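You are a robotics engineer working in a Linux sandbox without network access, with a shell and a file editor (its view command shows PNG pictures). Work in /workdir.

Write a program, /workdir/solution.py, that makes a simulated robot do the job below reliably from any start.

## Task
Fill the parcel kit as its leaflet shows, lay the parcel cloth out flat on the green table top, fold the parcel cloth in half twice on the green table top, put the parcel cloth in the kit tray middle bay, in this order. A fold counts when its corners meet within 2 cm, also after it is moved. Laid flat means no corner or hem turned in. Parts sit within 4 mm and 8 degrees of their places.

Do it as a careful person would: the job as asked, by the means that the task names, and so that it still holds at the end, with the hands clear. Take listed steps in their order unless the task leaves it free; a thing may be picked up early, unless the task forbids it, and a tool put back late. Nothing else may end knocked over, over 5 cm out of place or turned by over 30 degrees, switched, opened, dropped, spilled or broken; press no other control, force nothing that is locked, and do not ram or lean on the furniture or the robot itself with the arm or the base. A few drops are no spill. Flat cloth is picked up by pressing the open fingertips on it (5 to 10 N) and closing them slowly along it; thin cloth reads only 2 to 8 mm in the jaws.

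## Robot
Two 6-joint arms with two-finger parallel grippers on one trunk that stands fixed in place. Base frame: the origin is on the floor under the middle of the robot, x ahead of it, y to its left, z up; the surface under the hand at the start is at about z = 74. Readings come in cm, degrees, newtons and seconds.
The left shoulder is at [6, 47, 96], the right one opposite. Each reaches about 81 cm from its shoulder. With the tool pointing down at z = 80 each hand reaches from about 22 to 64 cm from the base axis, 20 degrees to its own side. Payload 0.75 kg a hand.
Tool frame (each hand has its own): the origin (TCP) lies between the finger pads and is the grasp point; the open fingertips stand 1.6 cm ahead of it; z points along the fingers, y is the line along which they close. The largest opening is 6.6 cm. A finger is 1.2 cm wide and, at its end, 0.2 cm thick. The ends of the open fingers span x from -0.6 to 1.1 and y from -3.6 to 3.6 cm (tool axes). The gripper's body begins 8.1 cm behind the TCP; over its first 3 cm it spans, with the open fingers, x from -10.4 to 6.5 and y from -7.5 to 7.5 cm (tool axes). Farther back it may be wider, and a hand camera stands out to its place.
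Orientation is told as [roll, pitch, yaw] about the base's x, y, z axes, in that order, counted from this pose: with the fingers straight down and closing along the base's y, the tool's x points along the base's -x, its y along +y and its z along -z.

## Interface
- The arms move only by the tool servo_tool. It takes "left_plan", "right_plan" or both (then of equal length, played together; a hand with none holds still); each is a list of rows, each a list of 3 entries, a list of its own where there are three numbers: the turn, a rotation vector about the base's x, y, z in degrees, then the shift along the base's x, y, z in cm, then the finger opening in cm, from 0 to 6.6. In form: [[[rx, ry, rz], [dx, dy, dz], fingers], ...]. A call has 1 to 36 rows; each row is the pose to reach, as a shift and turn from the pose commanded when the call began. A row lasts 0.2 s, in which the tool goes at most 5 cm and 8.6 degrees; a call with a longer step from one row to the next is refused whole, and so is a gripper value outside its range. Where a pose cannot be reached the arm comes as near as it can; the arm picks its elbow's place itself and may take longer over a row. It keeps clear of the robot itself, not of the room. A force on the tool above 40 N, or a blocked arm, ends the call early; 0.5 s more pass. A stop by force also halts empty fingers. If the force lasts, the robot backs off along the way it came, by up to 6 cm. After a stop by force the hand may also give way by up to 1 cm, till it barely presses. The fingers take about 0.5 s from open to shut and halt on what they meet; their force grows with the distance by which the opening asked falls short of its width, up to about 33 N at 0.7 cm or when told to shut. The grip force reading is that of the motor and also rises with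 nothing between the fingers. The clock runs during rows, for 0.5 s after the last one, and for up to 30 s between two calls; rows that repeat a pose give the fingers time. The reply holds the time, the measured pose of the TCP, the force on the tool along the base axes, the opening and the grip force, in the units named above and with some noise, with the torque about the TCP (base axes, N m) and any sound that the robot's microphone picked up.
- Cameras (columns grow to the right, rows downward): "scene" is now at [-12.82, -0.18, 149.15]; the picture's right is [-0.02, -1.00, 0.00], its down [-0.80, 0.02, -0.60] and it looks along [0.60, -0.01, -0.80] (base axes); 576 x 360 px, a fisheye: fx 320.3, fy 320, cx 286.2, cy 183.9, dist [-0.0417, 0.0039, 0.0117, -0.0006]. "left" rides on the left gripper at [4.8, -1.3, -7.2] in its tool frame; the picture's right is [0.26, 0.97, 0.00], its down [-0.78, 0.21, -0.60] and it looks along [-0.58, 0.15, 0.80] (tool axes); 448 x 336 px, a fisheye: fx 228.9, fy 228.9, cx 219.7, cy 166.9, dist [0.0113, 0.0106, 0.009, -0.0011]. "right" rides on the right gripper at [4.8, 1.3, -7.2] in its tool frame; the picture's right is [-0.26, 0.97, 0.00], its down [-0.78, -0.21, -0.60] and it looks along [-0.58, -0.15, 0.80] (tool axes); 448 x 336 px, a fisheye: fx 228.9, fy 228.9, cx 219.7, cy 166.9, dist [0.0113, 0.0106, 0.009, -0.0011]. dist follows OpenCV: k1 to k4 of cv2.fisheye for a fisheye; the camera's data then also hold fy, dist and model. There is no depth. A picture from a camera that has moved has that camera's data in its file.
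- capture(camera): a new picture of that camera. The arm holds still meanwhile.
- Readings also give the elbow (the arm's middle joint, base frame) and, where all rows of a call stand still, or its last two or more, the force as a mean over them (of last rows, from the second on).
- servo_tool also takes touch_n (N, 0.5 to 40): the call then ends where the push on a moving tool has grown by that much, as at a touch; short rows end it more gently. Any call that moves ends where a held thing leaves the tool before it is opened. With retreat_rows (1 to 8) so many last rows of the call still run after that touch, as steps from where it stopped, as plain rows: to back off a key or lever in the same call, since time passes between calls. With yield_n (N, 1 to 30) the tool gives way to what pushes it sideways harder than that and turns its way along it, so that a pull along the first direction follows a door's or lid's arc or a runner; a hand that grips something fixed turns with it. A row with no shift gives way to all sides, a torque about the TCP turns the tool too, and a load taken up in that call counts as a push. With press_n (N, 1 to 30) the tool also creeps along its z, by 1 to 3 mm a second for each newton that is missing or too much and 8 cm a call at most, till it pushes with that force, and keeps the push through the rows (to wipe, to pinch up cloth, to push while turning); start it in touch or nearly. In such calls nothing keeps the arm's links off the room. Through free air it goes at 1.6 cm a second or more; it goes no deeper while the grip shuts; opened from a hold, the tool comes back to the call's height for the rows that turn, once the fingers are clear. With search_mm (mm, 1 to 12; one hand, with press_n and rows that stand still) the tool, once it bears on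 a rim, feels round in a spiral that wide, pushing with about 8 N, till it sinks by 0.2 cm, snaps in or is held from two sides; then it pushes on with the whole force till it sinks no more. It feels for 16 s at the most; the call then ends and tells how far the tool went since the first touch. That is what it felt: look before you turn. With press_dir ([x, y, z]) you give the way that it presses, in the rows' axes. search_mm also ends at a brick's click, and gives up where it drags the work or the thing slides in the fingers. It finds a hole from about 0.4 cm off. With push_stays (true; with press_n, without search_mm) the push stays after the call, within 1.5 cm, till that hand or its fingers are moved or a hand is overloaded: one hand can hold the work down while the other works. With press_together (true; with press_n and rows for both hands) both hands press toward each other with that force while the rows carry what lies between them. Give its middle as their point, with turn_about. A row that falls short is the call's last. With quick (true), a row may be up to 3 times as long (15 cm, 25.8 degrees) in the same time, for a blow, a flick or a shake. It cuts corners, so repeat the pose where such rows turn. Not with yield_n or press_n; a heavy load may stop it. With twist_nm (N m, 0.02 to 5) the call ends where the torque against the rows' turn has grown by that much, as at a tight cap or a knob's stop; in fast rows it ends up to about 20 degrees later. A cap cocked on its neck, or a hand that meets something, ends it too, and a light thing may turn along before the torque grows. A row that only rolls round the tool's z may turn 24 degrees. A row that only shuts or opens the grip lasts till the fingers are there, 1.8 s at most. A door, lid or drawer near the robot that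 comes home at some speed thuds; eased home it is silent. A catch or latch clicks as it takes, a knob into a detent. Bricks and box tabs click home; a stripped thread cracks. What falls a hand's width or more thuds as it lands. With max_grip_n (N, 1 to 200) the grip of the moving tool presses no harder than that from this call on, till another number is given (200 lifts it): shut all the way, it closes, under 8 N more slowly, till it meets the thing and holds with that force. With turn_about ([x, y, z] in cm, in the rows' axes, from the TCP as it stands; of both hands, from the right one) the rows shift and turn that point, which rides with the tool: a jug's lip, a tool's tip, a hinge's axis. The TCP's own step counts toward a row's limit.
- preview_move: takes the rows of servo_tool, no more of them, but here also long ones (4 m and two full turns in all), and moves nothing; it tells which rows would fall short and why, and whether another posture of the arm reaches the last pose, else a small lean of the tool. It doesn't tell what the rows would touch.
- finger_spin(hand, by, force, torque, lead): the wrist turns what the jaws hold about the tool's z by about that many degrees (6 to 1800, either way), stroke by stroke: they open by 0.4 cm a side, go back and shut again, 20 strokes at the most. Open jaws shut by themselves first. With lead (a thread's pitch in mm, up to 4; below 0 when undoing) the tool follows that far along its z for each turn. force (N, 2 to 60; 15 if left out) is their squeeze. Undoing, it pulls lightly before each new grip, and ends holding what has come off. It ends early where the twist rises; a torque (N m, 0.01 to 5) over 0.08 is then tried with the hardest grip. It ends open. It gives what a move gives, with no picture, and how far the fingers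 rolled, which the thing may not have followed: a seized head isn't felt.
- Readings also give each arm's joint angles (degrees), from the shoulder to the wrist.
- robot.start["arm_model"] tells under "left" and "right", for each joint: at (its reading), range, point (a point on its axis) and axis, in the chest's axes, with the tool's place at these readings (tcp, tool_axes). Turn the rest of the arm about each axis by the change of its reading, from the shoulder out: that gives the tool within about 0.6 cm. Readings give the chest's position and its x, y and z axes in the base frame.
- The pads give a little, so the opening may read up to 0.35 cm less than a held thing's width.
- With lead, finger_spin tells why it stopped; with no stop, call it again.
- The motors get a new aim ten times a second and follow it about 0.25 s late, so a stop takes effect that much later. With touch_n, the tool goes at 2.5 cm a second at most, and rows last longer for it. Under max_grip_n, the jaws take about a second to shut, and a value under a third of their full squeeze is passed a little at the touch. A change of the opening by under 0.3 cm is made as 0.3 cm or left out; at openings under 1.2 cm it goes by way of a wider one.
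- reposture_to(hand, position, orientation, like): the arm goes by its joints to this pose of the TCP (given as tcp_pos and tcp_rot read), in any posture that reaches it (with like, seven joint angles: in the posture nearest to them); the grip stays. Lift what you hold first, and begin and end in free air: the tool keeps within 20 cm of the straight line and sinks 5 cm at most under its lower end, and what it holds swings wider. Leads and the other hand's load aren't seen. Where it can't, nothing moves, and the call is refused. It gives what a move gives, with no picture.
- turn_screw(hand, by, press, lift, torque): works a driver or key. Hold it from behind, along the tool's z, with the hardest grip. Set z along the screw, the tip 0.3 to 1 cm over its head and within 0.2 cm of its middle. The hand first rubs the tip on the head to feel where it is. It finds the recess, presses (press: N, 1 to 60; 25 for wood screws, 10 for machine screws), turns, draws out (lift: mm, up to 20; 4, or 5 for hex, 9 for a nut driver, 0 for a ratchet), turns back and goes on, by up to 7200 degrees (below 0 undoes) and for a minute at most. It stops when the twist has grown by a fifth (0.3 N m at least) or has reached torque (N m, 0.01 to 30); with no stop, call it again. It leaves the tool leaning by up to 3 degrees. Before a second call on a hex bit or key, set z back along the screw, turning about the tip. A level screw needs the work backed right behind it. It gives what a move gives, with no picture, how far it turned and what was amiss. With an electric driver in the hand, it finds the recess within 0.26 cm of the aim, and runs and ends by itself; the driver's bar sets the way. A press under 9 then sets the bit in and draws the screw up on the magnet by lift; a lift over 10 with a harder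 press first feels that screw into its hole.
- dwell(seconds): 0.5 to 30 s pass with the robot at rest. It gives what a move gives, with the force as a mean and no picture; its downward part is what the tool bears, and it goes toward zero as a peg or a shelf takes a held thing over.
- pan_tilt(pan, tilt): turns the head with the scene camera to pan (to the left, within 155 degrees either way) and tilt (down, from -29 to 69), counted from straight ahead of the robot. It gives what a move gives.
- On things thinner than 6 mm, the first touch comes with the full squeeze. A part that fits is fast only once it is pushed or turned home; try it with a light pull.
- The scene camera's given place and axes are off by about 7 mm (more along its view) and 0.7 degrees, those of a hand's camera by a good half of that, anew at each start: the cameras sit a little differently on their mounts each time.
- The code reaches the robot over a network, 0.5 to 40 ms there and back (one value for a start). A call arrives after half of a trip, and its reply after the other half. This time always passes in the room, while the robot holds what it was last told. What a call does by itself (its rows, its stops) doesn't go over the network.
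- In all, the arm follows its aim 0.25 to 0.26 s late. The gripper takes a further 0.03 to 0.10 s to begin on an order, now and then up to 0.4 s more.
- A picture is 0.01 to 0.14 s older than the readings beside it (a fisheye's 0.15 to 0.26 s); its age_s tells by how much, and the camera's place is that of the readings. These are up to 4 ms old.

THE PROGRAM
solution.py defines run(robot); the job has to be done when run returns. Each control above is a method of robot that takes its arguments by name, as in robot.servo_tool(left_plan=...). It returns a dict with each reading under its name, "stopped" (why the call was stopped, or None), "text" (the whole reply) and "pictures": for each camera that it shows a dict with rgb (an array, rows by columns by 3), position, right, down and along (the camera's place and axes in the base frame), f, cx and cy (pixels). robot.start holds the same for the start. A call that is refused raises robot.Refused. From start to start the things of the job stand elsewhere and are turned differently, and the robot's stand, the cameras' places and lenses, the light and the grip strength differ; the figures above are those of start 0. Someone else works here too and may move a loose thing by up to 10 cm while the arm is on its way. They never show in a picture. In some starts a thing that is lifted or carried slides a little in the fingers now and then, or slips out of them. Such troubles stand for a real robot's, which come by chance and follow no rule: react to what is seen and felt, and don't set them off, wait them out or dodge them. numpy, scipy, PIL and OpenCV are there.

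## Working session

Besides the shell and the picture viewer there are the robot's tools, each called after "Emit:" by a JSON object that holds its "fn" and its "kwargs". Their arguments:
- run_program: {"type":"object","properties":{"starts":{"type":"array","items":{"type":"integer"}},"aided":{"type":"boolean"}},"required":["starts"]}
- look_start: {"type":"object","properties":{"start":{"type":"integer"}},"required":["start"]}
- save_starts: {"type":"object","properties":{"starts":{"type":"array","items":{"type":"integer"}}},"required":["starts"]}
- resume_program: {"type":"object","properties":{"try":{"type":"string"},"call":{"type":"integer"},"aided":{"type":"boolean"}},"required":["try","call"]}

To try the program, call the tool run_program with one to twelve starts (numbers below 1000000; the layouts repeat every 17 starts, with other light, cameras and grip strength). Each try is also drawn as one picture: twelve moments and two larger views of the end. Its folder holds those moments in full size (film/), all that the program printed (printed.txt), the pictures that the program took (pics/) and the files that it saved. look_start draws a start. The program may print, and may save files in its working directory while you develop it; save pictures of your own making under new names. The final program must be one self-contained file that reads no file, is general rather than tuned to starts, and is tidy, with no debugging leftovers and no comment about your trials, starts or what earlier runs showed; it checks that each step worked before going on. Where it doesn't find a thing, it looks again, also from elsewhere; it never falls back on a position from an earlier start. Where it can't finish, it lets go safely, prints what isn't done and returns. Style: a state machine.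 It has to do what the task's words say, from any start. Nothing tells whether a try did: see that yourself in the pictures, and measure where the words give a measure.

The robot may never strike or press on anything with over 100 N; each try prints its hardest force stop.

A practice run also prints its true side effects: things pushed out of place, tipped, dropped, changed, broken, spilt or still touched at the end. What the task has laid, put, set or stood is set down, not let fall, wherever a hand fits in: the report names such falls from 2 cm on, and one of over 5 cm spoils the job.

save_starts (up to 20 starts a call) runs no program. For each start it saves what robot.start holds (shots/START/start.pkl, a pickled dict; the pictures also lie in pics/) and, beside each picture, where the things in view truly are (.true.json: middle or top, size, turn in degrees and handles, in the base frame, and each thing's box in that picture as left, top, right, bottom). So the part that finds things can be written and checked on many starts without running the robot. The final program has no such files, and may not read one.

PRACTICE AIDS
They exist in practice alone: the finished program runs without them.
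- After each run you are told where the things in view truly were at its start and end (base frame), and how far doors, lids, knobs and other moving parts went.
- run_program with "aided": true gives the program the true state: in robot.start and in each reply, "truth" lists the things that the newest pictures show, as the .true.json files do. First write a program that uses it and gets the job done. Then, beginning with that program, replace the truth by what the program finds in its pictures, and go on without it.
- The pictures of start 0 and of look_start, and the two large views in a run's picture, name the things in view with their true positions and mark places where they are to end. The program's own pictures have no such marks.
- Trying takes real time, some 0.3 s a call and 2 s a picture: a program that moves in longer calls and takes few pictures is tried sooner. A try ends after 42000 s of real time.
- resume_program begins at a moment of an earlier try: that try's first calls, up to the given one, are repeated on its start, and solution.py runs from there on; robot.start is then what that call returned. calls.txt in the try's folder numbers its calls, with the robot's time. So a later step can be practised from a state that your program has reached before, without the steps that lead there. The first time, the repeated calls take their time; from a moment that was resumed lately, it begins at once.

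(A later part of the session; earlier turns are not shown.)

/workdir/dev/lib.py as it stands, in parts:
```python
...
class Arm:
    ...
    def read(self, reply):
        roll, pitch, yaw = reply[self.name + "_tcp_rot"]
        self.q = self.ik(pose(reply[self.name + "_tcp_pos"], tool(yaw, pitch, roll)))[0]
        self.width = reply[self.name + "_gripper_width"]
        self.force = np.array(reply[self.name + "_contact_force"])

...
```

```bash
cd /workdir; cat src/e_find.py
```

```text
# ---------------------------------------------------------------- finding things

class Finder:
    """Keeps the places of the things up to date."""

    SIGHTS = ((0, 20, 0, 32), (-85, 10, 0, 27), (-45, 35, 22, 30), (0, -12, 0, 26),
              (45, 35, -22, 30), (90, 10, 0, 27), (140, 5, 0, 28))
    LOOKOUTS = ((26, 0), (26, 22), (26, -22), (48, -14), (48, 10), (28, 45), (60, -10), (45, 40), (55, -40), (30, -60))

    def __init__(self, rig):
        self.rig = rig
        self.tray, self.black, self.pink, self.leaflet = map(Thing, (TRAY, BLACK, PINK, LEAFLET))
        self.parts = [Thing(shape) for shape in (REEL, REEL, BOTTLE, BOTTLE, CANDLE, CANDLE, WAX, WAX, SEAL)]
        self.cloth = Thing(None)
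        rig.things = [self.tray, self.black, self.pink, self.leaflet, self.cloth] + self.parts
        self.scene = self.trace = self.hint = None
        self.front = 22.0
        self.low, self.high = np.array([18.5, -80.0]), np.array([75.0, 66.0])

    def loose(self, things):
        return [t for t in things if not t.placed and all(t is not arm.load for arm in self.rig.arms)]

    def lose(self, thing):
        self.trace, thing.T = thing.middle, None

    def overview(self):
        """Looks over the table with the head's camera and notes what has been moved."""
        self.scene = self.rig.picture()
        score, T = LEAFLET.search([self.scene])
        if self.leaflet.T is None or (score > 0.27 and norm(pos(T) - pos(self.leaflet.T)) > 1.5):
            self.leaflet.T = T
        self.find_heap()
        for thing in self.loose([self.tray, self.black, self.pink]):
            self.follow(thing, self.scene)
            if self.tray.T is None:
                raise Retry("the kit tray is not in sight")
        return self.scene

    def follow(self, slab, scene):
        fit = self.find_slab(slab, scene, 12)
        if fit and (slab.T is None or norm((pos(fit.T) - pos(slab.T))[:2]) > 1.5):
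            self.lay(slab, fit.T)

    def find_heap(self):
        chart = Chart((18, -55), (74, 42), 0.5)
        values, seen = chart.draw(self.scene, self.scene.share("cloth", "white", "tinted"), TABLE + 1)
        local = apply(inv(self.leaflet.T), on_table(chart.xy))
        seen &= (local[..., 0] < -1) | (local[..., 1] < -LEAFLET.WIDTH / 2 - 1.5)
        mask = largest(cv2.morphologyEx(np.uint8(seen & (values > 0.4)), cv2.MORPH_OPEN, np.ones((5, 5))), 5)
        if mask.sum() * chart.step ** 2 > 120:
            self.cloth.shape, self.cloth.T = Heap(chart, mask), np.eye(4)

    def find_top(self, views):
        """Notes how far the green top reaches."""
        chart = Chart((17.9, -85), (80, 75), 0.33)
        drawn = [chart.draw(view, view.share("table"), TABLE) for view in views]
        green, seen = sum(values * seen for values, seen in drawn), sum(seen for _, seen in drawn)
        rows, columns = (np.flatnonzero(green.sum(axis) > 0.25 * seen.sum(axis) + 10) for axis in (1, 0))
        if len(rows) and len(columns):
            first, last = chart.place([(rows[0], columns[0]), (rows[-1], columns[-1])])
            self.front = first[0]
            self.low, self.high = np.maximum(self.low, first - 1.5), np.minimum(self.high, last + 1.5)
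        log('front', self.front, self.low, self.high)  # DBG

    # ------------------------------------------------------------ the tray and the blocks

    def lay(self, thing, T):
        """Notes the level place of the tray or a block; what sits in it goes along."""
        top = thing.shape.top + 0.4 * (thing is not self.tray and TRAY.beside(self.tray.T, pos(T)) < 0)
        before, thing.T = thing.T, pose([*pos(T)[:2], top], turn(2, heading(T[:, 0])))
        if thing is self.tray and before is not None:
            for other in self.rig.things:
                if other.placed:
                    other.T = thing.T @ inv(before) @ other.T

    def find_slab(self, thing, view, radius, slack=(0.7, 0.7, 3, 1.5, 1.5, 0.7), reaches=(5, 3, 2, 2), least=None):
        """The best fit near the last known place, or anywhere if there is none."""
        shape, T = thing.shape, thing.T
        if T is None:
            starts = shape.search([view], self.low, self.high, shape.top, np.arange(-90, 90, 4))
        else:
            turns = np.arange(-3, 4) * min(1.0 * radius, 6) + heading(T[:, 0])
            starts = [T] + shape.search([view], pos(T) - radius, pos(T) + radius, T[2, 3], turns, 2)
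        fit = max((Fit([view], shape, start, slack, reaches) for start in starts), key=lambda f: f.count)
        log('slab', shape.name, fit.count, fit.quality, fit.T)  # DBG
        least = least or (0.5 if view.arm else 0.25 if shape is TRAY or T is None else 0.6)
        return fit if fit.quality > least and fit.count > 100 * min(least, 0.5) else None

    def find_block(self, block, view, radius=12):
        """Finds a block again, lying level or resting askew on something; tells whether it did."""
        shape, T = block.shape, block.T
        fits = [self.find_slab(block, view, 1, (0.3, 0.3, 2, 0.5, 0.5, 0.1), least=0.3)]
        if not fits[0] or fits[0].quality < 0.5:
            fits.append(self.find_slab(block, view, radius, (0.3, 0.3, 2, 1.5, 1.5, 0.1), least=0.3))
        fit = max(filter(None, fits), key=lambda f: f.quality, default=None)
        if not fit or fit.quality < 0.5:
            turns = np.arange(-30, 31, 5) + heading(T[:, 0])
            starts = [start @ pose(R=turn(1, tilt)) for z in shape.top + np.array([0.3, 1.6, 3.0])
                      for start in shape.search([view], pos(T) - radius, pos(T) + radius, z, turns, 1) for tilt in (-7, 0, 7)]
            askew = max((Fit([view], shape, start, (3, 3, 3, 1.5, 1.5, 0.8), (8, 5, 3, 2)) for start in starts),
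                        key=lambda f: f.count)
            log('askew', askew.count, askew.quality, askew.T)  # DBG
            if askew.count > 35 and askew.quality > (fit.quality + 0.15 if fit else 0.38):
                fit = askew
        if fit:
            self.lay(block, fit.T)
            if fit.T[2, 2] < np.cos(np.radians(2.5)) or fit.T[2, 3] > block.T[2, 3] + 0.7:
                block.T = fit.T
        return bool(fit)

    def calibrate(self):
        """Looks at the tray and the blocks from many sides, and fits the arms' errors to what is seen."""
        rig, calibration = self.rig, self.rig.calibration
        marks = (self.tray, self.black, self.pink)
        if any(thing.T is None for thing in marks):
            raise Retry("a foam block is not in sight")
        calibration.forget()
        views = [self.scene]

        def note(view):
            for thing in marks:
                if not view.arm or (view.sees(apply(thing.T, thing.shape.lines[:, :3])).mean() > 0.4
                                    and norm(pos(thing.T) - view.eye) < 70):
                    fit = self.find_slab(thing, view, 4, (4, 4, 4, 1.5, 1.5, 1.5), (10, 7, 4, 3, 2)) if view.arm \
                        else self.find_slab(thing, view, 2)
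                    if fit:
                        calibration.add(view, thing.shape, fit)

        def sight(goals):
            goals = {arm: goal for arm, goal in goals.items() if goal is not None}
            rig.go_all(goals)
            for arm in goals:
                views.append(rig.picture(arm))
                note(views[-1])
            calibration.solve()
            for thing in marks:
                thing.T = calibration.marks.get(thing.shape, thing.T)

        note(self.scene)
        for k, (yaw, pitch, roll, distance) in enumerate(self.SIGHTS):
            goals = {}
            for arm in rig.arms:
                near = sorted(marks, key=lambda t: norm(pos(t.T) - arm.shoulder))
                target = pos(near[k % 2 if near[0] is not self.tray else 0].T)
                facing = heading(target - arm.shoulder) + arm.sign * yaw
                goals[arm] = rig.viewpoint(arm, target, distance, facing + np.array([0, -15, 15]),
                                           (pitch, pitch - 12, pitch + 12), (arm.sign * roll,))
            sight(goals)
        for arm, thing in ((rig.right, min(marks[1:], key=lambda t: t.T[1, 3])), (rig.left, self.tray)):
            rig.park(rig.other(arm))
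            for side in (-20, 20):
                facing = heading(pos(thing.T) - arm.shoulder) + side
                poses = (rig.viewpoint(arm, pos(thing.T), distance, facing + np.array([0, -10, 10]), (pitch,))
                         for distance in range(28, 65, 4) for pitch in (-20, -32, -44))
                sight({arm: next((T for T in poses if T is not None), None)})
        log('calibration', calibration.errors[:24].reshape(2, 12), calibration.errors[24:], calibration.misfit.round(1))  # DBG
        log('marks', *[t.T for t in marks])  # DBG
        for arm in rig.arms:
            misfits = [m for m, s in zip(calibration.misfit, calibration.sightings) if s[0].arm is arm]
            if len(misfits) < 6 or np.percentile(misfits, 80) > 8:
                raise Retry(f"the {arm.name} camera's sightings do not agree")
        calibration.forget()
        self.find_top(views)
        return views

    # ------------------------------------------------------------ the small parts

    def free(self, spots, gap, ignore=()):
        points = on_table(spots, 1.0)
        free = ((spots > self.low) & (spots < self.high)).all(1)
        for thing in self.loose([self.black, self.pink] + self.parts) + [self.leaflet]:
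            if thing.T is not None and thing not in ignore:
                free &= thing.distance(points) > gap
        return free

    def vacant(self, outlines, thing):
        """Which of these outlines lie on the table, clear of everything but the thing itself."""
        others = [t for t in self.rig.things if t.T is not None and t is not thing]
        room = np.min([t.distance(on_table(outlines, 1.0)) for t in others] + [TRAY.beside(self.tray.T, outlines)], 0)
        return ((room > 1.5) & (outlines[..., 0] > self.front)).all(-1)

    def candidates(self, thing, views, spots, postures):
        spots = spots[self.free(spots, 0.5, [thing])]
        outside = TRAY.beside(self.tray.T, spots) > 0.3
        middle_bay = (np.abs(apply(inv(self.tray.T), on_table(spots))[:, :2]) < (12, 9)).all(1)
        found = [entry for lying in postures for entry in thing.shape.search(views, spots[outside | middle_bay & lying], lying)]
        return sorted(found, key=lambda entry: -entry[0])

    def refine(self, thing, views, T):
        """Fits a part that rests on the table or in the tray."""
        shape = thing.shape
        if shape.sides == 4 and T[2, 2] > 0.9 and thing.T is not None and thing.standing:
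            T = pose(pos(T), thing.T[:3, :3])
        if TRAY.beside(self.tray.T, apply(T, shape.length / 2 * Z)) < 0:
            T = shifted(T, 0.4 * Z)
        spin = 5 if T[2, 2] < 0.9 or shape.sides == 4 else 0.01
        middle = apply(T, shape.length / 2 * Z)
        depth = unit((middle - views[-1].eye) * (1, 1, 0))
        fits = [Fit(views, shape, shifted(T, by * depth), (0.01, 0.01, spin, 0.3, 0.3, 0.01), (6, 4, 2), pose(middle))
                for by in ((0, -0.7, 0.7) if len(views) == 1 else (0,))]
        thing.T = max(fits, key=lambda fit: fit.count + 3 * (fit is fits[0])).T

    def survey(self, views, postures, least):
        """Seeks the parts whose places are not known; tells whether all are known now."""
        spots = mesh(*(np.arange(a, b, 0.45) for a, b in zip(self.low, self.high)))
        missing = [t for t in self.loose(self.parts) if t.T is None]
        found = []
        for thing in {t.shape: t for t in missing}.values():
            found += [(score, T, thing.shape) for score, T in
                      self.candidates(thing, views, spots, postures or (thing.shape is WAX,))]
        log('survey', [(s.name, round(float(score), 2), pos(T)[:2].round(1).tolist()) for score, T, s in found])  # DBG
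        self.hint = None
        for score, T, shape in sorted(found, key=lambda entry: -entry[0]):
            thing = next((t for t in missing if t.shape is shape and t.T is None), None)
            middle = apply(T, shape.length / 2 * Z)[:2]
            if thing and self.free(middle[None], 0.5 if score > 0.42 else 2.0)[0]:
                if score > least:
                    self.refine(thing, [view for view in views if view.arm] or views, T)
                elif score > 0.25 and self.hint is None:
                    self.hint = middle
        return all(t.T is not None for t in missing)

    def look_around(self, views, postures=None, near=None):
        """Looks from more and more places until every loose part is found."""
        rig = self.rig
        lookouts = ([near[:2]] if near is not None else []) + list(self.LOOKOUTS)
        for k in range(len(lookouts) + 2):
            if self.survey(views, postures, 0.42 if k < 3 else 0.32):
                return True
            spot = self.hint if self.hint is not None and k in (0, 2) or not lookouts else lookouts.pop(0)
            if spot is None:
                break
            arm = min(rig.arms, key=lambda a: norm(a.shoulder[:2] - spot))
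            goal = rig.viewpoint(arm, on_table(spot), 30)
            if goal is not None:
                rig.park(rig.other(arm))
                rig.go(arm, goal)
                views = views[-19:] + [rig.picture(arm)]
        return self.survey(views, (False, True), 0.36)

    def track(self, thing, views, fit=True):
        """Finds a loose part again, near its last place or some way off; tells whether it did."""
        shape, lying = thing.shape, not thing.standing
        here = shape.rate(views, thing.T[None])[0]
        found = self.candidates(thing, views, around(thing.middle, 1.2, 0.2), (lying,)) if fit else []
        if not fit and here > 0.3:
            return True
        if found:
            otherwise = self.candidates(thing, views, around(thing.middle, 2.5, 0.25), (not lying,))
            found = [entry for entry in otherwise if entry[0] > max(0.6, found[0][0] + 0.14)] or found
        if not found or found[0][0] < 0.5:
            wide = self.candidates(thing, views, around(thing.middle, 13, 0.35), (False, True))
            found = [entry for entry in wide if entry[0] > max(0.5, here + 0.3)] or found
        log('track', shape.name, here, [(round(float(s), 2), pos(T)[:2].round(1).tolist(), T[2, 2].round()) for s, T in found])  # DBG
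        if not found or found[0][0] < 0.25:
            return False
        self.refine(thing, views, found[0][1])
        return True

    def refresh(self, view):
        """Follows the loose parts that this view shows not to be at their places any more."""
        for thing in self.loose(self.parts):
            if thing.T is not None:
                value, weight = thing.shape.score(view, pos(thing.T)[None], thing.T[None, :3, 2])
                if weight[0] > 0.6 and value[0] < 0.1:
                    self.track(thing, [view], fit=False)


def largest(mask, closing):
    """The largest patch of a mask, without holes."""
    mask = cv2.morphologyEx(np.uint8(mask), cv2.MORPH_CLOSE, np.ones((closing, closing)))
    outlines = cv2.findContours(mask, cv2.RETR_EXTERNAL, cv2.CHAIN_APPROX_NONE)[0]
    filled = np.zeros_like(mask)
    if outlines:
        cv2.drawContours(filled, [max(outlines, key=cv2.contourArea)], 0, 1, -1)
    return filled > 0
```

```bash
cd /workdir; cat src/z_job.py; sed -n 278,292p src/f_kit.py; grep -n -E "lower|feet|shows|askew|slab black|RETRY|did |state" runs/025_start105/log.txt | cut -c1-260 | head -70
```

```text
# ---------------------------------------------------------------- the job

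class Job:
    """The state machine. Each state gives the name of the next one."""

    PATIENCE = {"kit": 20, "cloth": 46}

    def __init__(self, robot):
        self.rig = Rig(robot)
        self.finder = Finder(self.rig)
        self.kit = Kit(self.rig, self.finder)
        self.cloth = Cloth(self.rig, self.finder)
        self.calibrated = False
        self.views = []

    @property
    def carrier(self):
        return next((arm for arm in self.rig.arms[::-1] if arm.load), None)

    @property
    def progress(self):
        return sum(slot.thing is not None for slot in self.kit.slots) + self.cloth.stage

    def wake(self):
        rig = self.rig
        rig.call("pan_tilt", pan=-3, tilt=52)
        rig.must({arm: arm.line(arm.tcp, pose(pos(arm.tcp) * (0, 1, 0) + (28, 0, 106), DOWN)) for arm in rig.arms})
        rig.park(*rig.arms)
        return "calibrate"

    def calibrate(self):
        self.finder.overview()
        snap('scene', self.finder.scene)  # DBG
        self.views = self.finder.calibrate()
        self.calibrated = True
        return "survey"

    def survey(self):
        self.finder.look_around(self.views)
        for t in self.finder.parts: log(t.shape.name, t.T, dbg.truth(t) if t.T is not None else '')  # DBG
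        self.views = []
        return "take"

    def take(self):
        return self.kit.take() if self.kit.slot else "inspect"

    def pass_on(self):
        self.kit.pass_block()
        return "seat"

    def set_down(self):
        self.kit.set_down(self.carrier)
        return "take"

    def seat(self):
        self.kit.seat()
        return "take"

    def inspect(self):
        return self.cloth.inspect()

    def draw_out(self):
        return self.cloth.draw_out()

    def spread(self):
        return self.cloth.spread()

    def pull(self):
        return self.cloth.pull()

    def fetch(self):
        return self.cloth.fetch()

    def fold(self):
        return self.cloth.fold()

    def fold_over(self):
        return self.cloth.fold_over()

    def slide(self):
        return self.cloth.slide()

    def stow(self):
        return self.cloth.stow()

    def check(self):
        return self.cloth.check()

    def regain(self):
        """Lays down whatever of the cloth the hands still hold."""
        self.cloth.put_down()
        return "inspect"

    def recover(self):
        """Frees the hands, looks at everything anew, and goes back to the step that is due."""
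        rig, finder, kit = self.rig, self.finder, self.kit
        for arm in rig.arms[::-1]:
            if arm.load and not holds(arm, arm.load.shape):
                if rig.other(arm).load is None:
                    arm.load.T = arm.tcp @ arm.held
                    finder.lose(arm.load)
                arm.load = None
        if rig.left.load and rig.right.load:
            kit.let_go(rig.left, OPEN, 8)
        for arm in rig.arms:
            if not arm.load and arm.grip < 1:
                rig.fingers({arm: OPEN})
            rig.rise(arm)
        if not self.calibrated:
            rig.park(*rig.arms)
            return "calibrate"
        if not self.carrier:
            kit.check_slot()
        rig.park(*rig.arms)
        tray = finder.tray.T
        finder.refresh(finder.overview())
        snap('recover', finder.scene)  # DBG
        if not self.carrier:
            finder.look_around([finder.scene], (False, True), finder.trace)
            return "take"
        arm, thing = self.carrier, self.carrier.load
        moved = norm(pos(finder.tray.T) - pos(tray)) > 1
        crowded = kit.staging(arm, thing, arm.held, kit.free_spots(thing))[1] is None
        if thing.standing and thing.shape is kit.slot.shape and (moved or crowded):
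            return "seat" if arm is rig.right else "pass on" if isinstance(thing.shape, Block) else "set down"
        return "set down"

    def give_up(self):
        """Puts down what the hands hold, and tells what is left to do."""
        left = [f"the {slot.shape.name} is not in its place" for slot in self.kit.slots if not slot.thing]
        print("Not done:", "; ".join(left + list(Cloth.DUTIES[self.cloth.stage:])))
        for arm in self.rig.arms[::-1]:
            if arm.load:
                self.kit.abandon(arm)
        if not self.kit.slot:
            self.cloth.put_down()
        return "finish"

    def finish(self):
        for arm in self.rig.arms:
            self.rig.rise(arm)
        self.rig.park(*self.rig.arms)
        return "done"

    STATES = {"wake": wake, "calibrate": calibrate, "survey": survey, "take": take, "pass on": pass_on,
              "set down": set_down, "seat": seat, "recover": recover, "inspect": inspect, "draw out": draw_out,
              "pull": pull, "spread": spread, "fetch": fetch, "fold": fold, "fold over": fold_over,
              "slide": slide, "stow": stow, "check": check, "regain": regain, "give up": give_up, "finish": finish}

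    def run(self, state="wake"):
        best, idle = self.progress, 0
        while state != "done":
            dbg.mark(self, state, globals())  # DBG
            try:
                state = self.STATES[state](self)
            except Retry as problem:
                print(f"{state}: {problem}")
                log('RETRY', problem)  # DBG
                state = {"give up": "finish", "finish": "done"}.get(state, "recover" if self.kit.slot else "regain")
            best, idle = max(best, self.progress), 0 if self.progress > best else idle + 1
            if idle >= self.PATIENCE["kit" if self.kit.slot else "cloth"] and state not in ("give up", "finish", "done"):
                state = "give up"


def run(robot):
    if (again := dbg.resumed(robot, globals())): return again[0].run(again[1])  # DBG
    Job(robot).run()
            if isinstance(thing.shape, Part):
                self.finder.lose(thing)
            raise Retry(f"the fingers shut to {width} cm, not on the {thing.shape.name}")
        T = thing.T
        if not thing.standing and thing.shape.reversible and apply(inv(T), pos(arm.tcp))[2] < thing.shape.length / 2:
            T = T @ pose(thing.shape.length * Z, turn(0, 180))
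        arm.load = thing
        arm.held = arm.taken = gripped(thing.shape, inv(arm.tcp) @ T)

    def let_go(self, arm, opening, away=7):
        self.rig.fingers({arm: opening})
        arm.load = None
        self.rig.slide(arm, backed(arm.tcp, away), step=2.0)

    @staticmethod
3:[3 9] did wake min 0.32
6:[4 9] slab black foam block 187 0.77 P(39.11 29.28 78.48|x 6.9|z -0.007 -0.003 1.000)
9:[4 9] slab black foam block 189 0.78 P(39.11 29.28 78.48|x 6.9|z -0.006 -0.004 1.000)
11:[6 15] slab black foam block 168 0.74 P(38.94 31.36 77.16|x 7.2|z 0.001 -0.064 0.998)
14:[9 18] slab black foam block 165 0.74 P(37.80 30.37 77.98|x 7.3|z 0.006 -0.022 1.000)
17:[12 22] slab black foam block 176 0.85 P(38.10 29.64 78.01|x 6.7|z 0.003 -0.003 1.000)
20:[15 28] slab black foam block 120 0.73 P(38.72 29.77 78.00|x 7.3|z -0.017 -0.031 0.999)
23:[18 32] slab black foam block 176 0.73 P(38.69 29.69 77.95|x 7.3|z -0.009 -0.020 1.000)
28:[24 39] slab black foam block 139 0.75 P(38.70 29.77 77.87|x 7.0|z 0.000 -0.004 1.000)
31:[28 52] slab black foam block 158 0.81 P(39.06 29.61 77.74|x 7.1|z -0.000 0.015 1.000)
33:[30 55] slab black foam block 164 0.79 P(38.93 30.12 77.54|x 6.0|z -0.016 0.000 1.000)
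41:[35 74] did calibrate min 3.55
55:[39 96] did survey min 4.82
59:[42 105] slab black foam block 129 0.62 P(38.68 29.85 77.96|x 7.3|z -0.007 -0.003 1.000)
64:[46 111] did take min 5.59
70:[56 140] did pass on min 7.26
78:[64 158] lower [-0.07 -0.05 -0.12] [0.2 0.1 2.3] 3.84
79:[66 162] lower [ 0.09 -0.08  0.62] [-7.7 -3.4 11.3] 3.84
82:[67 162] feet [-0.89 -1.24]
83:[71 168] lower [ 0.28 -0.04  0.91] [ 1.1 -0.3 16.5] 4.07
84:[73 170] slab black foam block 40 0.27 P(33.90 -35.91 78.42|x 177.6|z 0.000 0.000 1.000)
85:[73 170] slab black foam block 35 0.20 P(37.54 -36.07 78.40|x 177.6|z 0.000 -0.000 1.000)
86:[73 170] askew 100 0.78 P(33.68 -35.63 79.61|x 179.2|z -0.107 -0.021 0.994)
87:[73 170] shows True P(33.68 -35.63 79.61|x 179.2|z -0.107 -0.021 0.994) P(33.91 -35.65 78.40|x -0.9|z 0.000 0.000 1.000)
88:[73 170] RETRY the black foam block is not seen in its place
90:[76 174] slab black foam block 61 0.33 P(33.84 -35.66 78.54|x -0.7|z 0.001 -0.000 1.000)
91:[76 174] slab black foam block 61 0.33 P(33.83 -35.65 78.57|x -0.6|z 0.001 -0.001 1.000)
92:[76 174] askew 137 0.76 P(33.66 -35.66 79.72|x -0.7|z -0.099 -0.015 0.995)
93:[76 174] shows True P(33.66 -35.66 79.72|x -0.7|z -0.099 -0.015 0.995) P(33.91 -35.65 78.40|x -0.9|z 0.000 0.000 1.000)
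94:[78 178] slab black foam block 115 0.52 P(33.83 -35.84 78.64|x -2.4|z 0.003 0.001 1.000)
95:[78 178] shows True P(33.83 -35.84 78.40|x -2.4|z 0.000 0.000 1.000) P(33.91 -35.65 78.40|x -0.9|z 0.000 0.000 1.000)
99:[80 182] did recover min 9.58
107:[86 195] did take min 10.20
113:[96 221] did pass on min 11.62
121:[104 237] lower [ 0.02 -0.02  0.12] [ 1.2 -0.9  1.8] 3.84
122:[106 241] lower [ 0.09 -0.06  0.1 ] [-7.1  2.3  2.7] 3.84
125:[107 241] feet [-1.72 -1.69]
126:[111 247] lower [-0.16  0.01  0.15] [-1.2  0.8  4.5] 4.03
128:[113 249] shows True P(33.63 -60.64 78.40|x 179.7|z 0.000 0.000 1.000) P(33.61 -60.54 78.40|x -0.5|z 0.000 0.000 1.000)
130:[113 249] did seat min 13.35
139:[120 264] did take min 14.09
144:[126 275] lower [-0.03 -0.03  0.04] [-0.4  0.9  2.5] 3.29
145:[127 276] lower [-0.03 -0.09  0.08] [-0.2  0.6  3.1] 3.29
146:[128 278] lower [ 0.1  -0.11  0.19] [-1.5 -1.1  5.8] 3.29
147:[129 279] lower [ 0.08 -0.11  0.28] [ 0.5 -0.4  8.2] 3.29
148:[132 282] shows thread reel 0.57 0.34
150:[132 282] did seat min 15.27
159:[139 299] did take min 15.87
165:[145 311] did set down min 16.34
173:[152 331] did take min 17.01
178:[154 336] slab black foam block 21 0.20 P(33.59 -35.95 78.42|x 0.7|z 0.000 0.000 1.000)
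179:[154 336] RETRY the black foam block is not where it was
182:[157 341] did recover min 17.50
188:[163 352] did set down min 17.98
197:[169 360] did take min 18.28
202:[171 364] slab black foam block 26 0.35 P(33.83 -35.81 78.42|x -0.6|z -0.000 0.000 1.000)
203:[171 364] RETRY the black foam block is not where it was
206:[174 370] did recover min 18.75
212:[180 381] did set down min 19.18
220:[186 389] did take min 19.50
225:[188 392] slab black foam block 20 0.27 P(34.00 -35.81 78.41|x -0.8|z -0.000 0.000 1.000)
226:[188 392] RETRY the black foam block is not where it was
229:[191 398] did recover min 19.99
236:[197 409] did set down min 20.51
238:[197 409] did give up min 20.51
240:[199 415] did finish min 20.67
```

```bash
cd /workdir; python3 - <<'E'
import glob,re
for f in sorted(glob.glob('runs/0[12]*/log.txt')):
    L=open(f).read().splitlines()
    for i,l in enumerate(L):
        if '] feet' in l:
            prev=[x for x in L[max(0,i-6):i] if '] lower' in x]
            nxt=[x for x in L[i+1:i+3] if '] lower' in x]
            sh=[x for x in L[i+1:i+8] if '] shows' in x or 'RETRY' in x]
            g=lambda s: re.sub(r'^\[\d+ \d+\] lower ','',s)
            if int(f[5:8])>=15: print(f[5:18], '|', g(prev[-1]) if prev else '', '|', l.split('feet')[1], '|', g(nxt[0]) if nxt else '', '|', 'RETRY' if any('RETRY' in x for x in sh) else '')
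E
```

```text
021_start75/l | [-0.01 -0.03 -0.03] [-7.6 -3.8  2. ] 3.58 |  [-1.7  -2.01] | [ 0.04 -0.06  0.05] [-0.7 -0.7  2.3] 3.99 | 
021_start75/l | [-0.04  0.02 -0.09] [-3.7  1.5  2.5] 3.57 |  [-1.91 -1.72] | [ 0.2  -0.01  0.13] [ 0.9 -0.6  3.3] 3.98 | 
021_start76/l | [0.15 0.25 0.73] [-8.6 -2.7 11.3] 3.80 |  [-1.51 -1.41] | [0.04 0.04 0.61] [-1.7 -1.6 11. ] 4.01 | RETRY
021_start76/l | [ 0.26 -0.1   0.29] [ 1.4 -1.6  8.2] 4.12 |  [-0.09 -2.79] |  | 
021_start76/l | [ 0.02  0.01 -0.13] [1.2 0.4 2.6] 4.10 |  [-1.76 -1.84] | [0.06 0.04 0.03] [0.2 0.  4.6] 4.01 | 
021_start76/l | [-0.18 -0.04 -0.06] [-9.2  0.9  3.1] 3.84 |  [-1.98 -1.84] | [0.02 0.01 0.05] [1.7 0.  2.6] 4.05 | 
021_start77/l | [ 0.33 -0.03  0.21] [ 2.  -0.3  3.7] 3.57 |  [-1.24 -1.47] | [ 0.02 -0.12  0.43] [0.3 0.5 8.6] 3.97 | RETRY
021_start77/l | [-0.08 -0.11 -0.01] [0.9 0.9 2.9] 3.78 |  [-2.23 -2.48] | [-0.23  0.09  0.03] [1.4 0.8 3.5] 3.99 | 
021_start77/l | [-0.05 -0.01 -0.02] [-8.6  2.3  2.3] 3.53 |  [-1.89 -2.  ] | [0.02 0.01 0.09] [ 1.6 -0.1  2.5] 4.03 | 
021_start78/l | [-0.08  0.01  0.01] [-7.6 -4.   2.9] 3.76 |  [-2.14 -2.42] | [0.07 0.03 0.29] [-0.4  0.   1. ] 3.95 | 
021_start78/l | [-0.11 -0.06  0.03] [-8.5 -0.2  3.1] 3.76 |  [-1.96 -1.75] | [ 0.08 -0.02  0.03] [-1.   0.1  5.3] 3.99 | 
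021_start79/l | [0.11 0.01 0.59] [-6.4 -3.  10.4] 3.78 |  [ 0.07 -2.9 ] |  | 
021_start79/l | [-0.15 -0.05 -0.06] [-7.2 -3.2  2.7] 3.78 |  [-1.19 -1.21] | [-0.05 -0.06  0.07] [-4.4 -0.8  2.8] 3.95 | 
021_start79/l | [-0.   -0.05 -0.04] [-6.   0.7  3.4] 3.67 |  [-1.82 -1.93] | [ 0.23 -0.03  0.06] [ 1.1 -0.7  4.4] 3.99 | 
021_start80/l | [0.18 0.1  0.77] [-8.1 -1.8 10.5] 3.78 |  [-0.54 -2.47] | [ 0.23 -0.02  0.83] [ 1.4 -0.2 12. ] 3.97 | RETRY
021_start80/l | [-0.15  0.01 -0.1 ] [-6.2 -2.1  2.6] 4.08 |  [-2.56 -2.56] | [0.13 0.13 0.11] [1.1 0.3 4.6] 3.97 | 
021_start80/l | [ 0.15 -0.1   0.16] [-4.3  0.1  2. ] 3.73 |  [-1.89 -1.87] | [ 0.1  -0.05  0.1 ] [-0.8  0.3  3.9] 4.02 | 
021_start81/l | [0.03 0.09 0.54] [-8.2 -0.8  9. ] 3.74 |  [-0.94 -1.81] | [0.14 0.01 0.77] [ 0.1  0.2 14.7] 3.97 | RETRY
021_start81/l | [ 0.16 -0.11  0.57] [-8.3  2.6 10. ] 3.80 |  [-0.14 -2.3 ] |  | 
021_start81/l | [-0.03 -0.12  0.08] [-8.8  2.3  1.4] 3.78 |  [-0.57 -2.28] | [ 0.01 -0.03  0.11] [ 0.4 -1.1  2.7] 3.99 | 
021_start82/l | [-0.15 -0.07  0.02] [-5.6 -2.   1.4] 3.69 |  [-2.04 -1.76] | [-0.   -0.    0.07] [0.9 1.3 2.3] 3.99 | 
021_start82/l | [-0.09 -0.   -0.09] [-8.1  1.3  2.7] 3.61 |  [-1.95 -1.91] | [ 0.02 -0.02 -0.  ] [-0.1  0.   3.1] 4.00 | 
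021_start83/l | [0.12 0.22 0.08] [-5.7 -0.8  2.4] 3.50 |  [-2.38 -2.49] | [-0.29  0.04 -0.01] [-3.2 -1.7  3.8] 4.00 | 
021_start83/l | [-0.04  0.01 -0.04] [-7.5  2.   2.7] 3.47 |  [-1.76 -1.65] | [ 0.11 -0.02  0.07] [1.6 0.7 3.3] 3.97 | 
021_start84/l | [-0.01  0.01  0.02] [-10.5  -3.4   2. ] 3.70 |  [-1.72 -1.33] | [ 0.01  0.   -0.19] [1.9 1.2 4.2] 3.99 | 
021_start84/l | [-0.06 -0.03 -0.03] [-8.4  1.2  2.9] 3.70 |  [-2.26 -1.86] | [ 0.   -0.02 -0.  ] [1.8 0.9 7.3] 3.99 | 
021_start85/l | [-0.02 -0.07  0.13] [-6.8 -3.6  2.3] 3.82 |  [-1.41 -1.4 ] | [ 0.01 -0.03  0.13] [1.  0.2 3.2] 4.02 | 
021_start85/l | [ 0.15 -0.01  0.06] [-7.1  1.   2.5] 3.78 |  [-1.67 -1.84] | [-0.05  0.01  0.05] [ 1.6 -0.4  2.8] 3.98 | 
021_start86/l | [-0.05 -0.04 -0.05] [-7.9 -4.   1.7] 3.62 |  [-2.   -1.98] | [-0.02  0.05  0.14] [-5.5 -2.2  3.2] 4.02 | 
021_start86/l | [ 0.18 -0.02  0.02] [-5.1  0.4  3.2] 3.81 |  [-2.1  -2.26] | [ 0.04 -0.    0.18] [ 1.9 -0.8  3. ] 4.00 | 
025_start100/ | [-0.13 -0.06 -0.  ] [-4.5 -1.8  1.8] 3.78 |  [-2.37 -2.25] | [-0.03  0.04  0.14] [-3.2 -1.2  3.8] 3.97 | 
025_start100/ | [-0.07 -0.02 -0.05] [-6.9  2.1  2.1] 3.71 |  [-1.68 -1.8 ] | [ 0.06  0.01 -0.01] [1.1 0.2 4.3] 4.00 | 
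025_start101/ | [ 0.06  0.03 -0.02] [-3.1 -0.2  1.1] 3.53 |  [-1.53 -1.53] | [-0.06 -0.05  0.15] [0.5 0.1 4.2] 4.03 | 
025_start101/ | [-0.07  0.03  0.04] [-9.3  0.6  1.7] 3.55 |  [-0.32 -1.77] | [ 0.09 -0.01  0.09] [2.2 0.4 3.1] 4.03 | 
025_start102/ | [ 0.12 -0.03  0.08] [-7.7 -3.3  2.4] 3.51 |  [-1.7  -1.73] | [ 0.04 -0.01  0.13] [0.6 1.7 2. ] 4.01 | 
025_start102/ | [-0.11  0.02 -0.02] [-5.9  0.8  3.1] 3.57 |  [-1.39 -2.87] | [ 0.06 -0.01 -0.  ] [1.5 0.2 4.6] 3.99 | 
025_start103/ | [0.01 0.02 0.1 ] [-6.6 -2.9  1.8] 3.77 |  [-2.6  -0.12] |  | 
025_start103/ | [-0.06 -0.05 -0.11] [-6.7 -2.4  2.2] 3.77 |  [-1.24 -1.49] | [-0.04  0.   -0.05] [1.3 0.7 6.9] 3.96 | 
025_start103/ | [ 0.05 -0.06  0.04] [-10.    0.6   2.1] 3.77 |  [-1.74 -2.2 ] | [ 0.14 -0.01  0.11] [-0.9  0.2  3.8] 3.96 | 
025_start104/ | [-0.17 -0.08 -0.05] [-8.7 -4.1  2.6] 3.53 |  [-1.81 -2.66] | [-0.08  0.04 -0.02] [-2.1 -0.4  2.7] 4.03 | 
025_start104/ | [ 0.03 -0.04  0.06] [-6.6  0.7  3.5] 3.56 |  [-2.19 -1.94] | [-0.08 -0.02  0.09] [ 1.9 -0.5  2.7] 3.97 | 
025_start105/ | [ 0.09 -0.08  0.62] [-7.7 -3.4 11.3] 3.84 |  [-0.89 -1.24] | [ 0.28 -0.04  0.91] [ 1.1 -0.3 16.5] 4.07 | RETRY
025_start105/ | [ 0.09 -0.06  0.1 ] [-7.1  2.3  2.7] 3.84 |  [-1.72 -1.69] | [-0.16  0.01  0.15] [-1.2  0.8  4.5] 4.03 | 
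025_start106/ | [-0.11  0.05  0.02] [-9.6 -0.3  2.3] 3.80 |  [-1.83 -1.87] | [-0.23  0.02  0.02] [-8.2  0.4  2.8] 4.00 | 
025_start106/ | [ 0.   -0.06  0.09] [-0.1  0.1  2.7] 3.76 |  [-1.53 -1.68] | [-0.18  0.15 -0.1 ] [ 1.6 -0.7  3.7] 3.96 | 
025_start107/ | [-0.06 -0.01  0.62] [-6.7 -2.1 10.8] 3.72 |  [-0.31 -2.98] | [0.02 0.11 0.69] [ 1.4  0.5 11.3] 4.03 | RETRY
025_start107/ | [-0.29  0.09 -0.18] [-7.   0.7  2.8] 3.60 |  [-2.31 -2.  ] | [0.1  0.02 0.06] [ 1.3 -1.3  1.6] 4.01 | 
025_start108/ | [0.11 0.18 0.74] [-10.5  -2.9  10.5] 3.63 |  [-0.85 -1.27] | [ 0.36 -0.03  0.88] [ 2.9  0.  11.5] 4.03 | RETRY
025_start108/ | [0.02 0.03 0.06] [-5.8 -1.8  1.8] 3.96 |  [-2.34 -2.35] | [ 0.05 -0.1   0.18] [ 0.7 -1.4  4.3] 3.96 | 
025_start108/ | [-0.04 -0.04  0.17] [-9.3  0.8  2.9] 3.53 |  [-2.1  -2.21] | [ 0.1  -0.05  0.34] [ 0.3 -0.7  2.6] 4.03 | 
025_start109/ | [-0.07  0.04  0.  ] [-6.1 -2.5  0.9] 3.77 |  [-1.61 -2.58] | [-0.14  0.09 -0.04] [-0.8 -0.4  2.6] 4.00 | 
025_start109/ | [-0.04  0.05  0.04] [-7.6  0.9  2.6] 3.77 |  [-1.76 -1.27] | [-0.01  0.01  0.07] [ 0.9 -0.4  1.6] 3.96 | 
025_start110/ | [-0.02  0.   -0.05] [-8.5 -3.2  1.1] 3.60 |  [-1.61 -1.63] | [-0.25 -0.12  0.04] [-7.5 -1.5  4.2] 4.02 | 
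025_start110/ | [-0.21 -0.   -0.15] [-7.   0.8  2.4] 3.60 |  [-1.83 -1.38] | [ 0.1  -0.03 -0.05] [ 1.6 -0.7  2.6] 4.00 | 
025_start99/l | [-0.08 -0.06 -0.04] [-7.  -1.6  2.3] 3.66 |  [-1.89 -1.86] | [ 0.05  0.09 -0.02] [ 1.8 -0.4  5.4] 3.96 | 
025_start99/l | [-0.08 -0.07  0.04] [-8.3  0.9  2. ] 3.67 |  [-1.76 -1.75] | [ 0.01 -0.03  0.08] [ 1.  -0.5  3.2] 3.97 | 
```

```bash
cd /workdir; ls runs/025_start105/dbg | head -60; sed -n 60,100p runs/025_start105/log.txt | cut -c1-330
```

```text
0004_scene.jpg
0042_spot.jpg
0046_inspect.jpg
0048_inspect.jpg
0051_pass.jpg
0057_inspect.jpg
0060_host.jpg
0060_inspect.jpg
0067_inspect.jpg
0073_shows.jpg
0076_shows.jpg
0078_shows.jpg
0080_recover.jpg
0082_spot.jpg
0086_inspect.jpg
0088_inspect.jpg
0091_pass.jpg
0097_inspect.jpg
0100_host.jpg
0100_inspect.jpg
0107_inspect.jpg
0113_shows.jpg
0116_spot.jpg
0120_inspect.jpg
0122_host.jpg
0122_inspect.jpg
0132_shows.jpg
0135_spot.jpg
0139_inspect.jpg
0141_inspect.jpg
0148_spot.jpg
0152_inspect.jpg
0154_host.jpg
0154_inspect.jpg
0157_recover.jpg
0159_inspect.jpg
0165_spot.jpg
0169_inspect.jpg
0171_host.jpg
0171_inspect.jpg
0174_recover.jpg
0176_inspect.jpg
0182_spot.jpg
0186_inspect.jpg
0188_host.jpg
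0188_inspect.jpg
0191_recover.jpg
0193_inspect.jpg
[42 105] spot black foam block P(38.68 29.85 78.00|x 7.3|z 0.000 0.000 1.000) [-0.12  0.07  0.  ] mine-true [ 0.18 -0.15  0.  ] true [38.5, 30.0, 76.0] yaw -82.0 tilt 0
[44 110] grip black foam block 4.62 5.20 [0.2 0.6 2.2]
[46 111] inspect black foam block ((55 0.45 [0.12 0.1  0.13] [ 0.28 -0.55  0.42]) (57 0.47 [0.1  0.12 0.18] [ 0.58 -0.34  0.57]))
[46 111]    held False mine-true [ 0.21 -0.2  -0.05] true [38.3, 30.2, 80.7] yaw -82.0 tilt 0
[46 111] did take min 5.59
[46 111] STATE pass on CHECKPOINT 46 38.37 -58.37 111.40
[48 116] inspect black foam block ((41 0.34 [0.13 0.1  0.11] [ 0.22 -0.38  0.34]) (52 0.43 [0.04 0.15 0.3 ] [ 0.09  0.74 -0.33]))
[48 116]    held True mine-true [-0.17 -0.11 -0.3 ] true [29.1, 5.1, 91.1] yaw -67.0 tilt 1
[51 125] pass 58 0.53 P(28.97 4.99 92.80|x 23.0|z 0.023 -0.000 1.000) P(29.23 5.10 92.81|x 22.6|z 0.017 -0.001 1.000)
[53 130] grip black foam block 3.72 5.20 [-1.  -2.3  0.5]
[56 140] did pass on min 7.26
[56 140] STATE seat CHECKPOINT 56 23.75 2.16 139.50
[57 140] inspect black foam block ((43 0.47 [-0.18 -0.12 -0.18] [ 0.21  0.56 -0.23]) (43 0.47 [-0.19 -0.1  -0.18] [ 0.26  0.06 -0.07]))
[57 140]    held False mine-true [ 0.01 -0.02 -0.29] true [29.2, 4.7, 91.1] yaw -67.0 tilt 0
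[57 140] vantage [0 7 6] 1.63 23.50
[60 150] inspect black foam block ((42 0.47 [-0.15 -0.1  -0.25] [ 0.22  0.91 -0.26]) (43 0.48 [-0.15 -0.1  -0.33] [-0.66  0.93 -0.66]))
[60 150]    held False mine-true [-0.26 -0.15 -0.2 ] true [34.0, -28.5, 88.5] yaw 90.0 tilt 1
[60 150] host 154 0.91 [ 0.01 -0.08 -0.05] [ 0.19 -0.01 -0.34] mine-true [-0.31 -0.14  0.  ] true [34.0, -48.0, 75.5] yaw -90.0 tilt 0
[64 158] lower [-0.07 -0.05 -0.12] [0.2 0.1 2.3] 3.84
[66 162] lower [ 0.09 -0.08  0.62] [-7.7 -3.4 11.3] 3.84
[67 162] inspect black foam block ((33 0.37 [-0.02 -0.02 -0.  ] [-0.06 -0.06  0.1 ]) (39 0.43 [-0.25 -0.04  0.34] [ 0.3  -5.51  0.11]))
[67 162]    held False mine-true [-0.44 -0.13  0.23] true [34.1, -35.5, 77.7] yaw 89.0 tilt 6
[67 162] feet [-0.89 -1.24]
[71 168] lower [ 0.28 -0.04  0.91] [ 1.1 -0.3 16.5] 4.07
[73 170] slab black foam block 40 0.27 P(33.90 -35.91 78.42|x 177.6|z 0.000 0.000 1.000)
[73 170] slab black foam block 35 0.20 P(37.54 -36.07 78.40|x 177.6|z 0.000 -0.000 1.000)
[73 170] askew 100 0.78 P(33.68 -35.63 79.61|x 179.2|z -0.107 -0.021 0.994)
[73 170] shows True P(33.68 -35.63 79.61|x 179.2|z -0.107 -0.021 0.994) P(33.91 -35.65 78.40|x -0.9|z 0.000 0.000 1.000)
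[73 170] RETRY the black foam block is not seen in its place
[73 170] STATE recover CHECKPOINT 73 23.60 -35.54 169.80
[76 174] slab black foam block 61 0.33 P(33.84 -35.66 78.54|x -0.7|z 0.001 -0.000 1.000)
[76 174] slab black foam block 61 0.33 P(33.83 -35.65 78.57|x -0.6|z 0.001 -0.001 1.000)
[76 174] askew 137 0.76 P(33.66 -35.66 79.72|x -0.7|z -0.099 -0.015 0.995)
[76 174] shows True P(33.66 -35.66 79.72|x -0.7|z -0.099 -0.015 0.995) P(33.91 -35.65 78.40|x -0.9|z 0.000 0.000 1.000)
[78 178] slab black foam block 115 0.52 P(33.83 -35.84 78.64|x -2.4|z 0.003 0.001 1.000)
[78 178] shows True P(33.83 -35.84 78.40|x -2.4|z 0.000 0.000 1.000) P(33.91 -35.65 78.40|x -0.9|z 0.000 0.000 1.000)
[80 182] slab kit tray 138 0.48 P(33.21 -47.65 77.51|x -0.4|z -0.008 0.000 1.000)
[80 182] slab pink foam block 168 0.76 P(33.12 17.03 78.41|x 2.1|z 0.000 -0.002 1.000)
[80 182] survey ()
[80 182] did recover min 9.58
[80 182] STATE take CHECKPOINT 80 23.58 -58.16 182.20
```

```bash
cd /workdir; grep -n -E "class Tray|class Block|BLACK *=|PINK *=|TRAY *=|SIDE_BAY|FLOOR" src/*.py | head; sed -n '/^class Tray/,/^class Leaflet/p' src/b_vision.py | head -90; for s in 105 107 108; do grep -n -B7 -A0 -m1 "feet" runs/025_start$s/log.txt | cut -c1-250; done
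```

```text
src/b_vision.py:209:class Block(Slab):
src/b_vision.py:265:class Tray(Slab):
src/b_vision.py:270:    SIDE_BAY = 12.57
src/b_vision.py:272:    FLOOR = -2.6
src/b_vision.py:279:        bay = box_distance(points - (50 + self.FLOOR) * Z, (*self.MIDDLE_BAY, 50))
src/b_vision.py:550:TRAY = Tray()
src/b_vision.py:551:BLACK = Block("black foam block", ("black", "robot"),
src/b_vision.py:553:PINK = Block("pink foam block", ("pink",),
src/f_kit.py:77:        self.slots = [Slot(shape, finder.tray, (0, side * TRAY.SIDE_BAY, TRAY.FLOOR + 4))
src/f_kit.py:465:            return home @ edge @ pose((end * past, 0, height - TRAY.FLOOR), turn(1, end * tilt)) @ inv(arm.held @ edge)
class Tray(Slab):
    name = "kit tray"
    materials = ("wood",)
    half = np.array([12.9, 15.6, 1.5])
    top = TABLE + 3
    SIDE_BAY = 12.57
    MIDDLE_BAY = (12.5, 9.45)
    FLOOR = -2.6

    def __init__(self):
        self.lines = np.vstack(box_edges(0, 12.75, 15.45, 1, 0.6)
                               + [line_edge((-12, s * 9.7), (12, s * 9.7), (0, s)) for s in (1, -1)])

    def distance(self, points):
        bay = box_distance(points - (50 + self.FLOOR) * Z, (*self.MIDDLE_BAY, 50))
        return np.maximum(super().distance(points), -bay)

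    def pieces(self):
        """The corners of convex pieces that cover it when it is filled."""
        return [mesh((-12.9, 12.9), (-15.6, 15.6), (-3, 0)), mesh((-11, 11), (-14.3, 14.3), (0, 6.6))]

    def pattern(self, xy):
        beyond = (np.abs(xy) - self.half[:2]).max(-1)
        return np.where(beyond < -2, 0.1, np.where(beyond < 0, 1.0, np.where(beyond < 1.5, -1.0, 0.0)))

    def respond(self, view, T, profile, width):
        """How much each place along each profile looks like the bright top of a thin wall."""
        gap = np.clip(np.round(0.55 * width), 3, 9).astype(int)
        middle = (profile(-1) + profile(0) + profile(1)) / 3
        a, b = (middle[..., :2].sum(-1) - profile(s * gap)[..., :2].sum(-1) for s in (1, -1))
        woody = (middle[..., 0] > 1.08 * middle[..., 1]) & (middle[..., 1] > 1.12 * middle[..., 2])
        return woody * np.sqrt(np.maximum(0.8 * np.minimum(a, b) + 0.1 * (a + b), 0) / 12)


class Leaflet:
75-[60 150] inspect black foam block ((42 0.47 [-0.15 -0.1  -0.25] [ 0.22  0.91 -0.26]) (43 0.48 [-0.15 -0.1  -0.33] [-0.66  0.93 -0.66]))
76-[60 150]    held False mine-true [-0.26 -0.15 -0.2 ] true [34.0, -28.5, 88.5] yaw 90.0 tilt 1
77-[60 150] host 154 0.91 [ 0.01 -0.08 -0.05] [ 0.19 -0.01 -0.34] mine-true [-0.31 -0.14  0.  ] true [34.0, -48.0, 75.5] yaw -90.0 tilt 0
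78-[64 158] lower [-0.07 -0.05 -0.12] [0.2 0.1 2.3] 3.84
79-[66 162] lower [ 0.09 -0.08  0.62] [-7.7 -3.4 11.3] 3.84
80-[67 162] inspect black foam block ((33 0.37 [-0.02 -0.02 -0.  ] [-0.06 -0.06  0.1 ]) (39 0.43 [-0.25 -0.04  0.34] [ 0.3  -5.51  0.11]))
81-[67 162]    held False mine-true [-0.44 -0.13  0.23] true [34.1, -35.5, 77.7] yaw 89.0 tilt 6
82:[67 162] feet [-0.89 -1.24]
76-[56 136] inspect black foam block ((30 0.31 [ 0.14  0.02 -0.04] [-0.23  0.46  0.02]) (44 0.45 [ 0.24  0.06 -0.16] [-1.37  3.47  0.06]))
77-[56 136]    held True mine-true [ 0.17 -0.01  0.02] true [37.8, -28.6, 88.4] yaw 90.0 tilt 1
78-[56 136] host 153 0.78 [ 0.11  0.01 -0.11] [0.3  0.18 0.08] mine-true [ 0.51 -0.22  0.  ] true [34.0, -48.0, 75.5] yaw -90.0 tilt 0
79-[59 142] lower [-0.03  0.03  0.05] [0.6 0.4 1.8] 3.60
80-[61 147] lower [-0.06 -0.01  0.62] [-6.7 -2.1 10.8] 3.72
81-[62 147] inspect black foam block ((34 0.37 [ 0.13  0.   -0.01] [-0.06 -0.02  0.  ]) (47 0.51 [-0.16 -0.04  0.29] [ 0.75 -6.41 -0.09]))
82-[62 147]    held True mine-true [ 0.48 -0.03 -0.36] true [34.0, -35.7, 77.7] yaw 90.0 tilt 6
83:[62 147] feet [-0.31 -2.98]
74-[55 135] inspect black foam block ((46 0.48 [-0.05 -0.09 -0.03] [ 0.36  0.04 -0.42]) (48 0.50 [-0.07 -0.1  -0.02] [ 0.21 -0.48 -0.71]))
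75-[55 135]    held False mine-true [-0.09  0.22 -0.04] true [35.0, -26.4, 82.0] yaw 90.0 tilt 1
76-[55 135] host 156 0.90 [ 0.08 -0.06  0.03] [-0.01 -0.11  0.02] mine-true [-0.03  0.23  0.  ] true [39.0, -43.0, 75.5] yaw -90.0 tilt 0
77-[58 141] lower [0.1  0.03 0.16] [1.2 0.5 2.1] 3.53
78-[60 146] lower [0.11 0.18 0.74] [-10.5  -2.9  10.5] 3.63
79-[61 146] inspect black foam block ((46 0.48 [0.02 0.03 0.13] [-0.39 -0.68  0.34]) (47 0.49 [-0.23 -0.06  0.45] [ 0.74 -5.57 -0.02]))
80-[61 146]    held False mine-true [-0.18  0.33  0.24] true [39.0, -30.3, 77.7] yaw 90.0 tilt 6
81:[61 146] feet [-0.85 -1.27]
```

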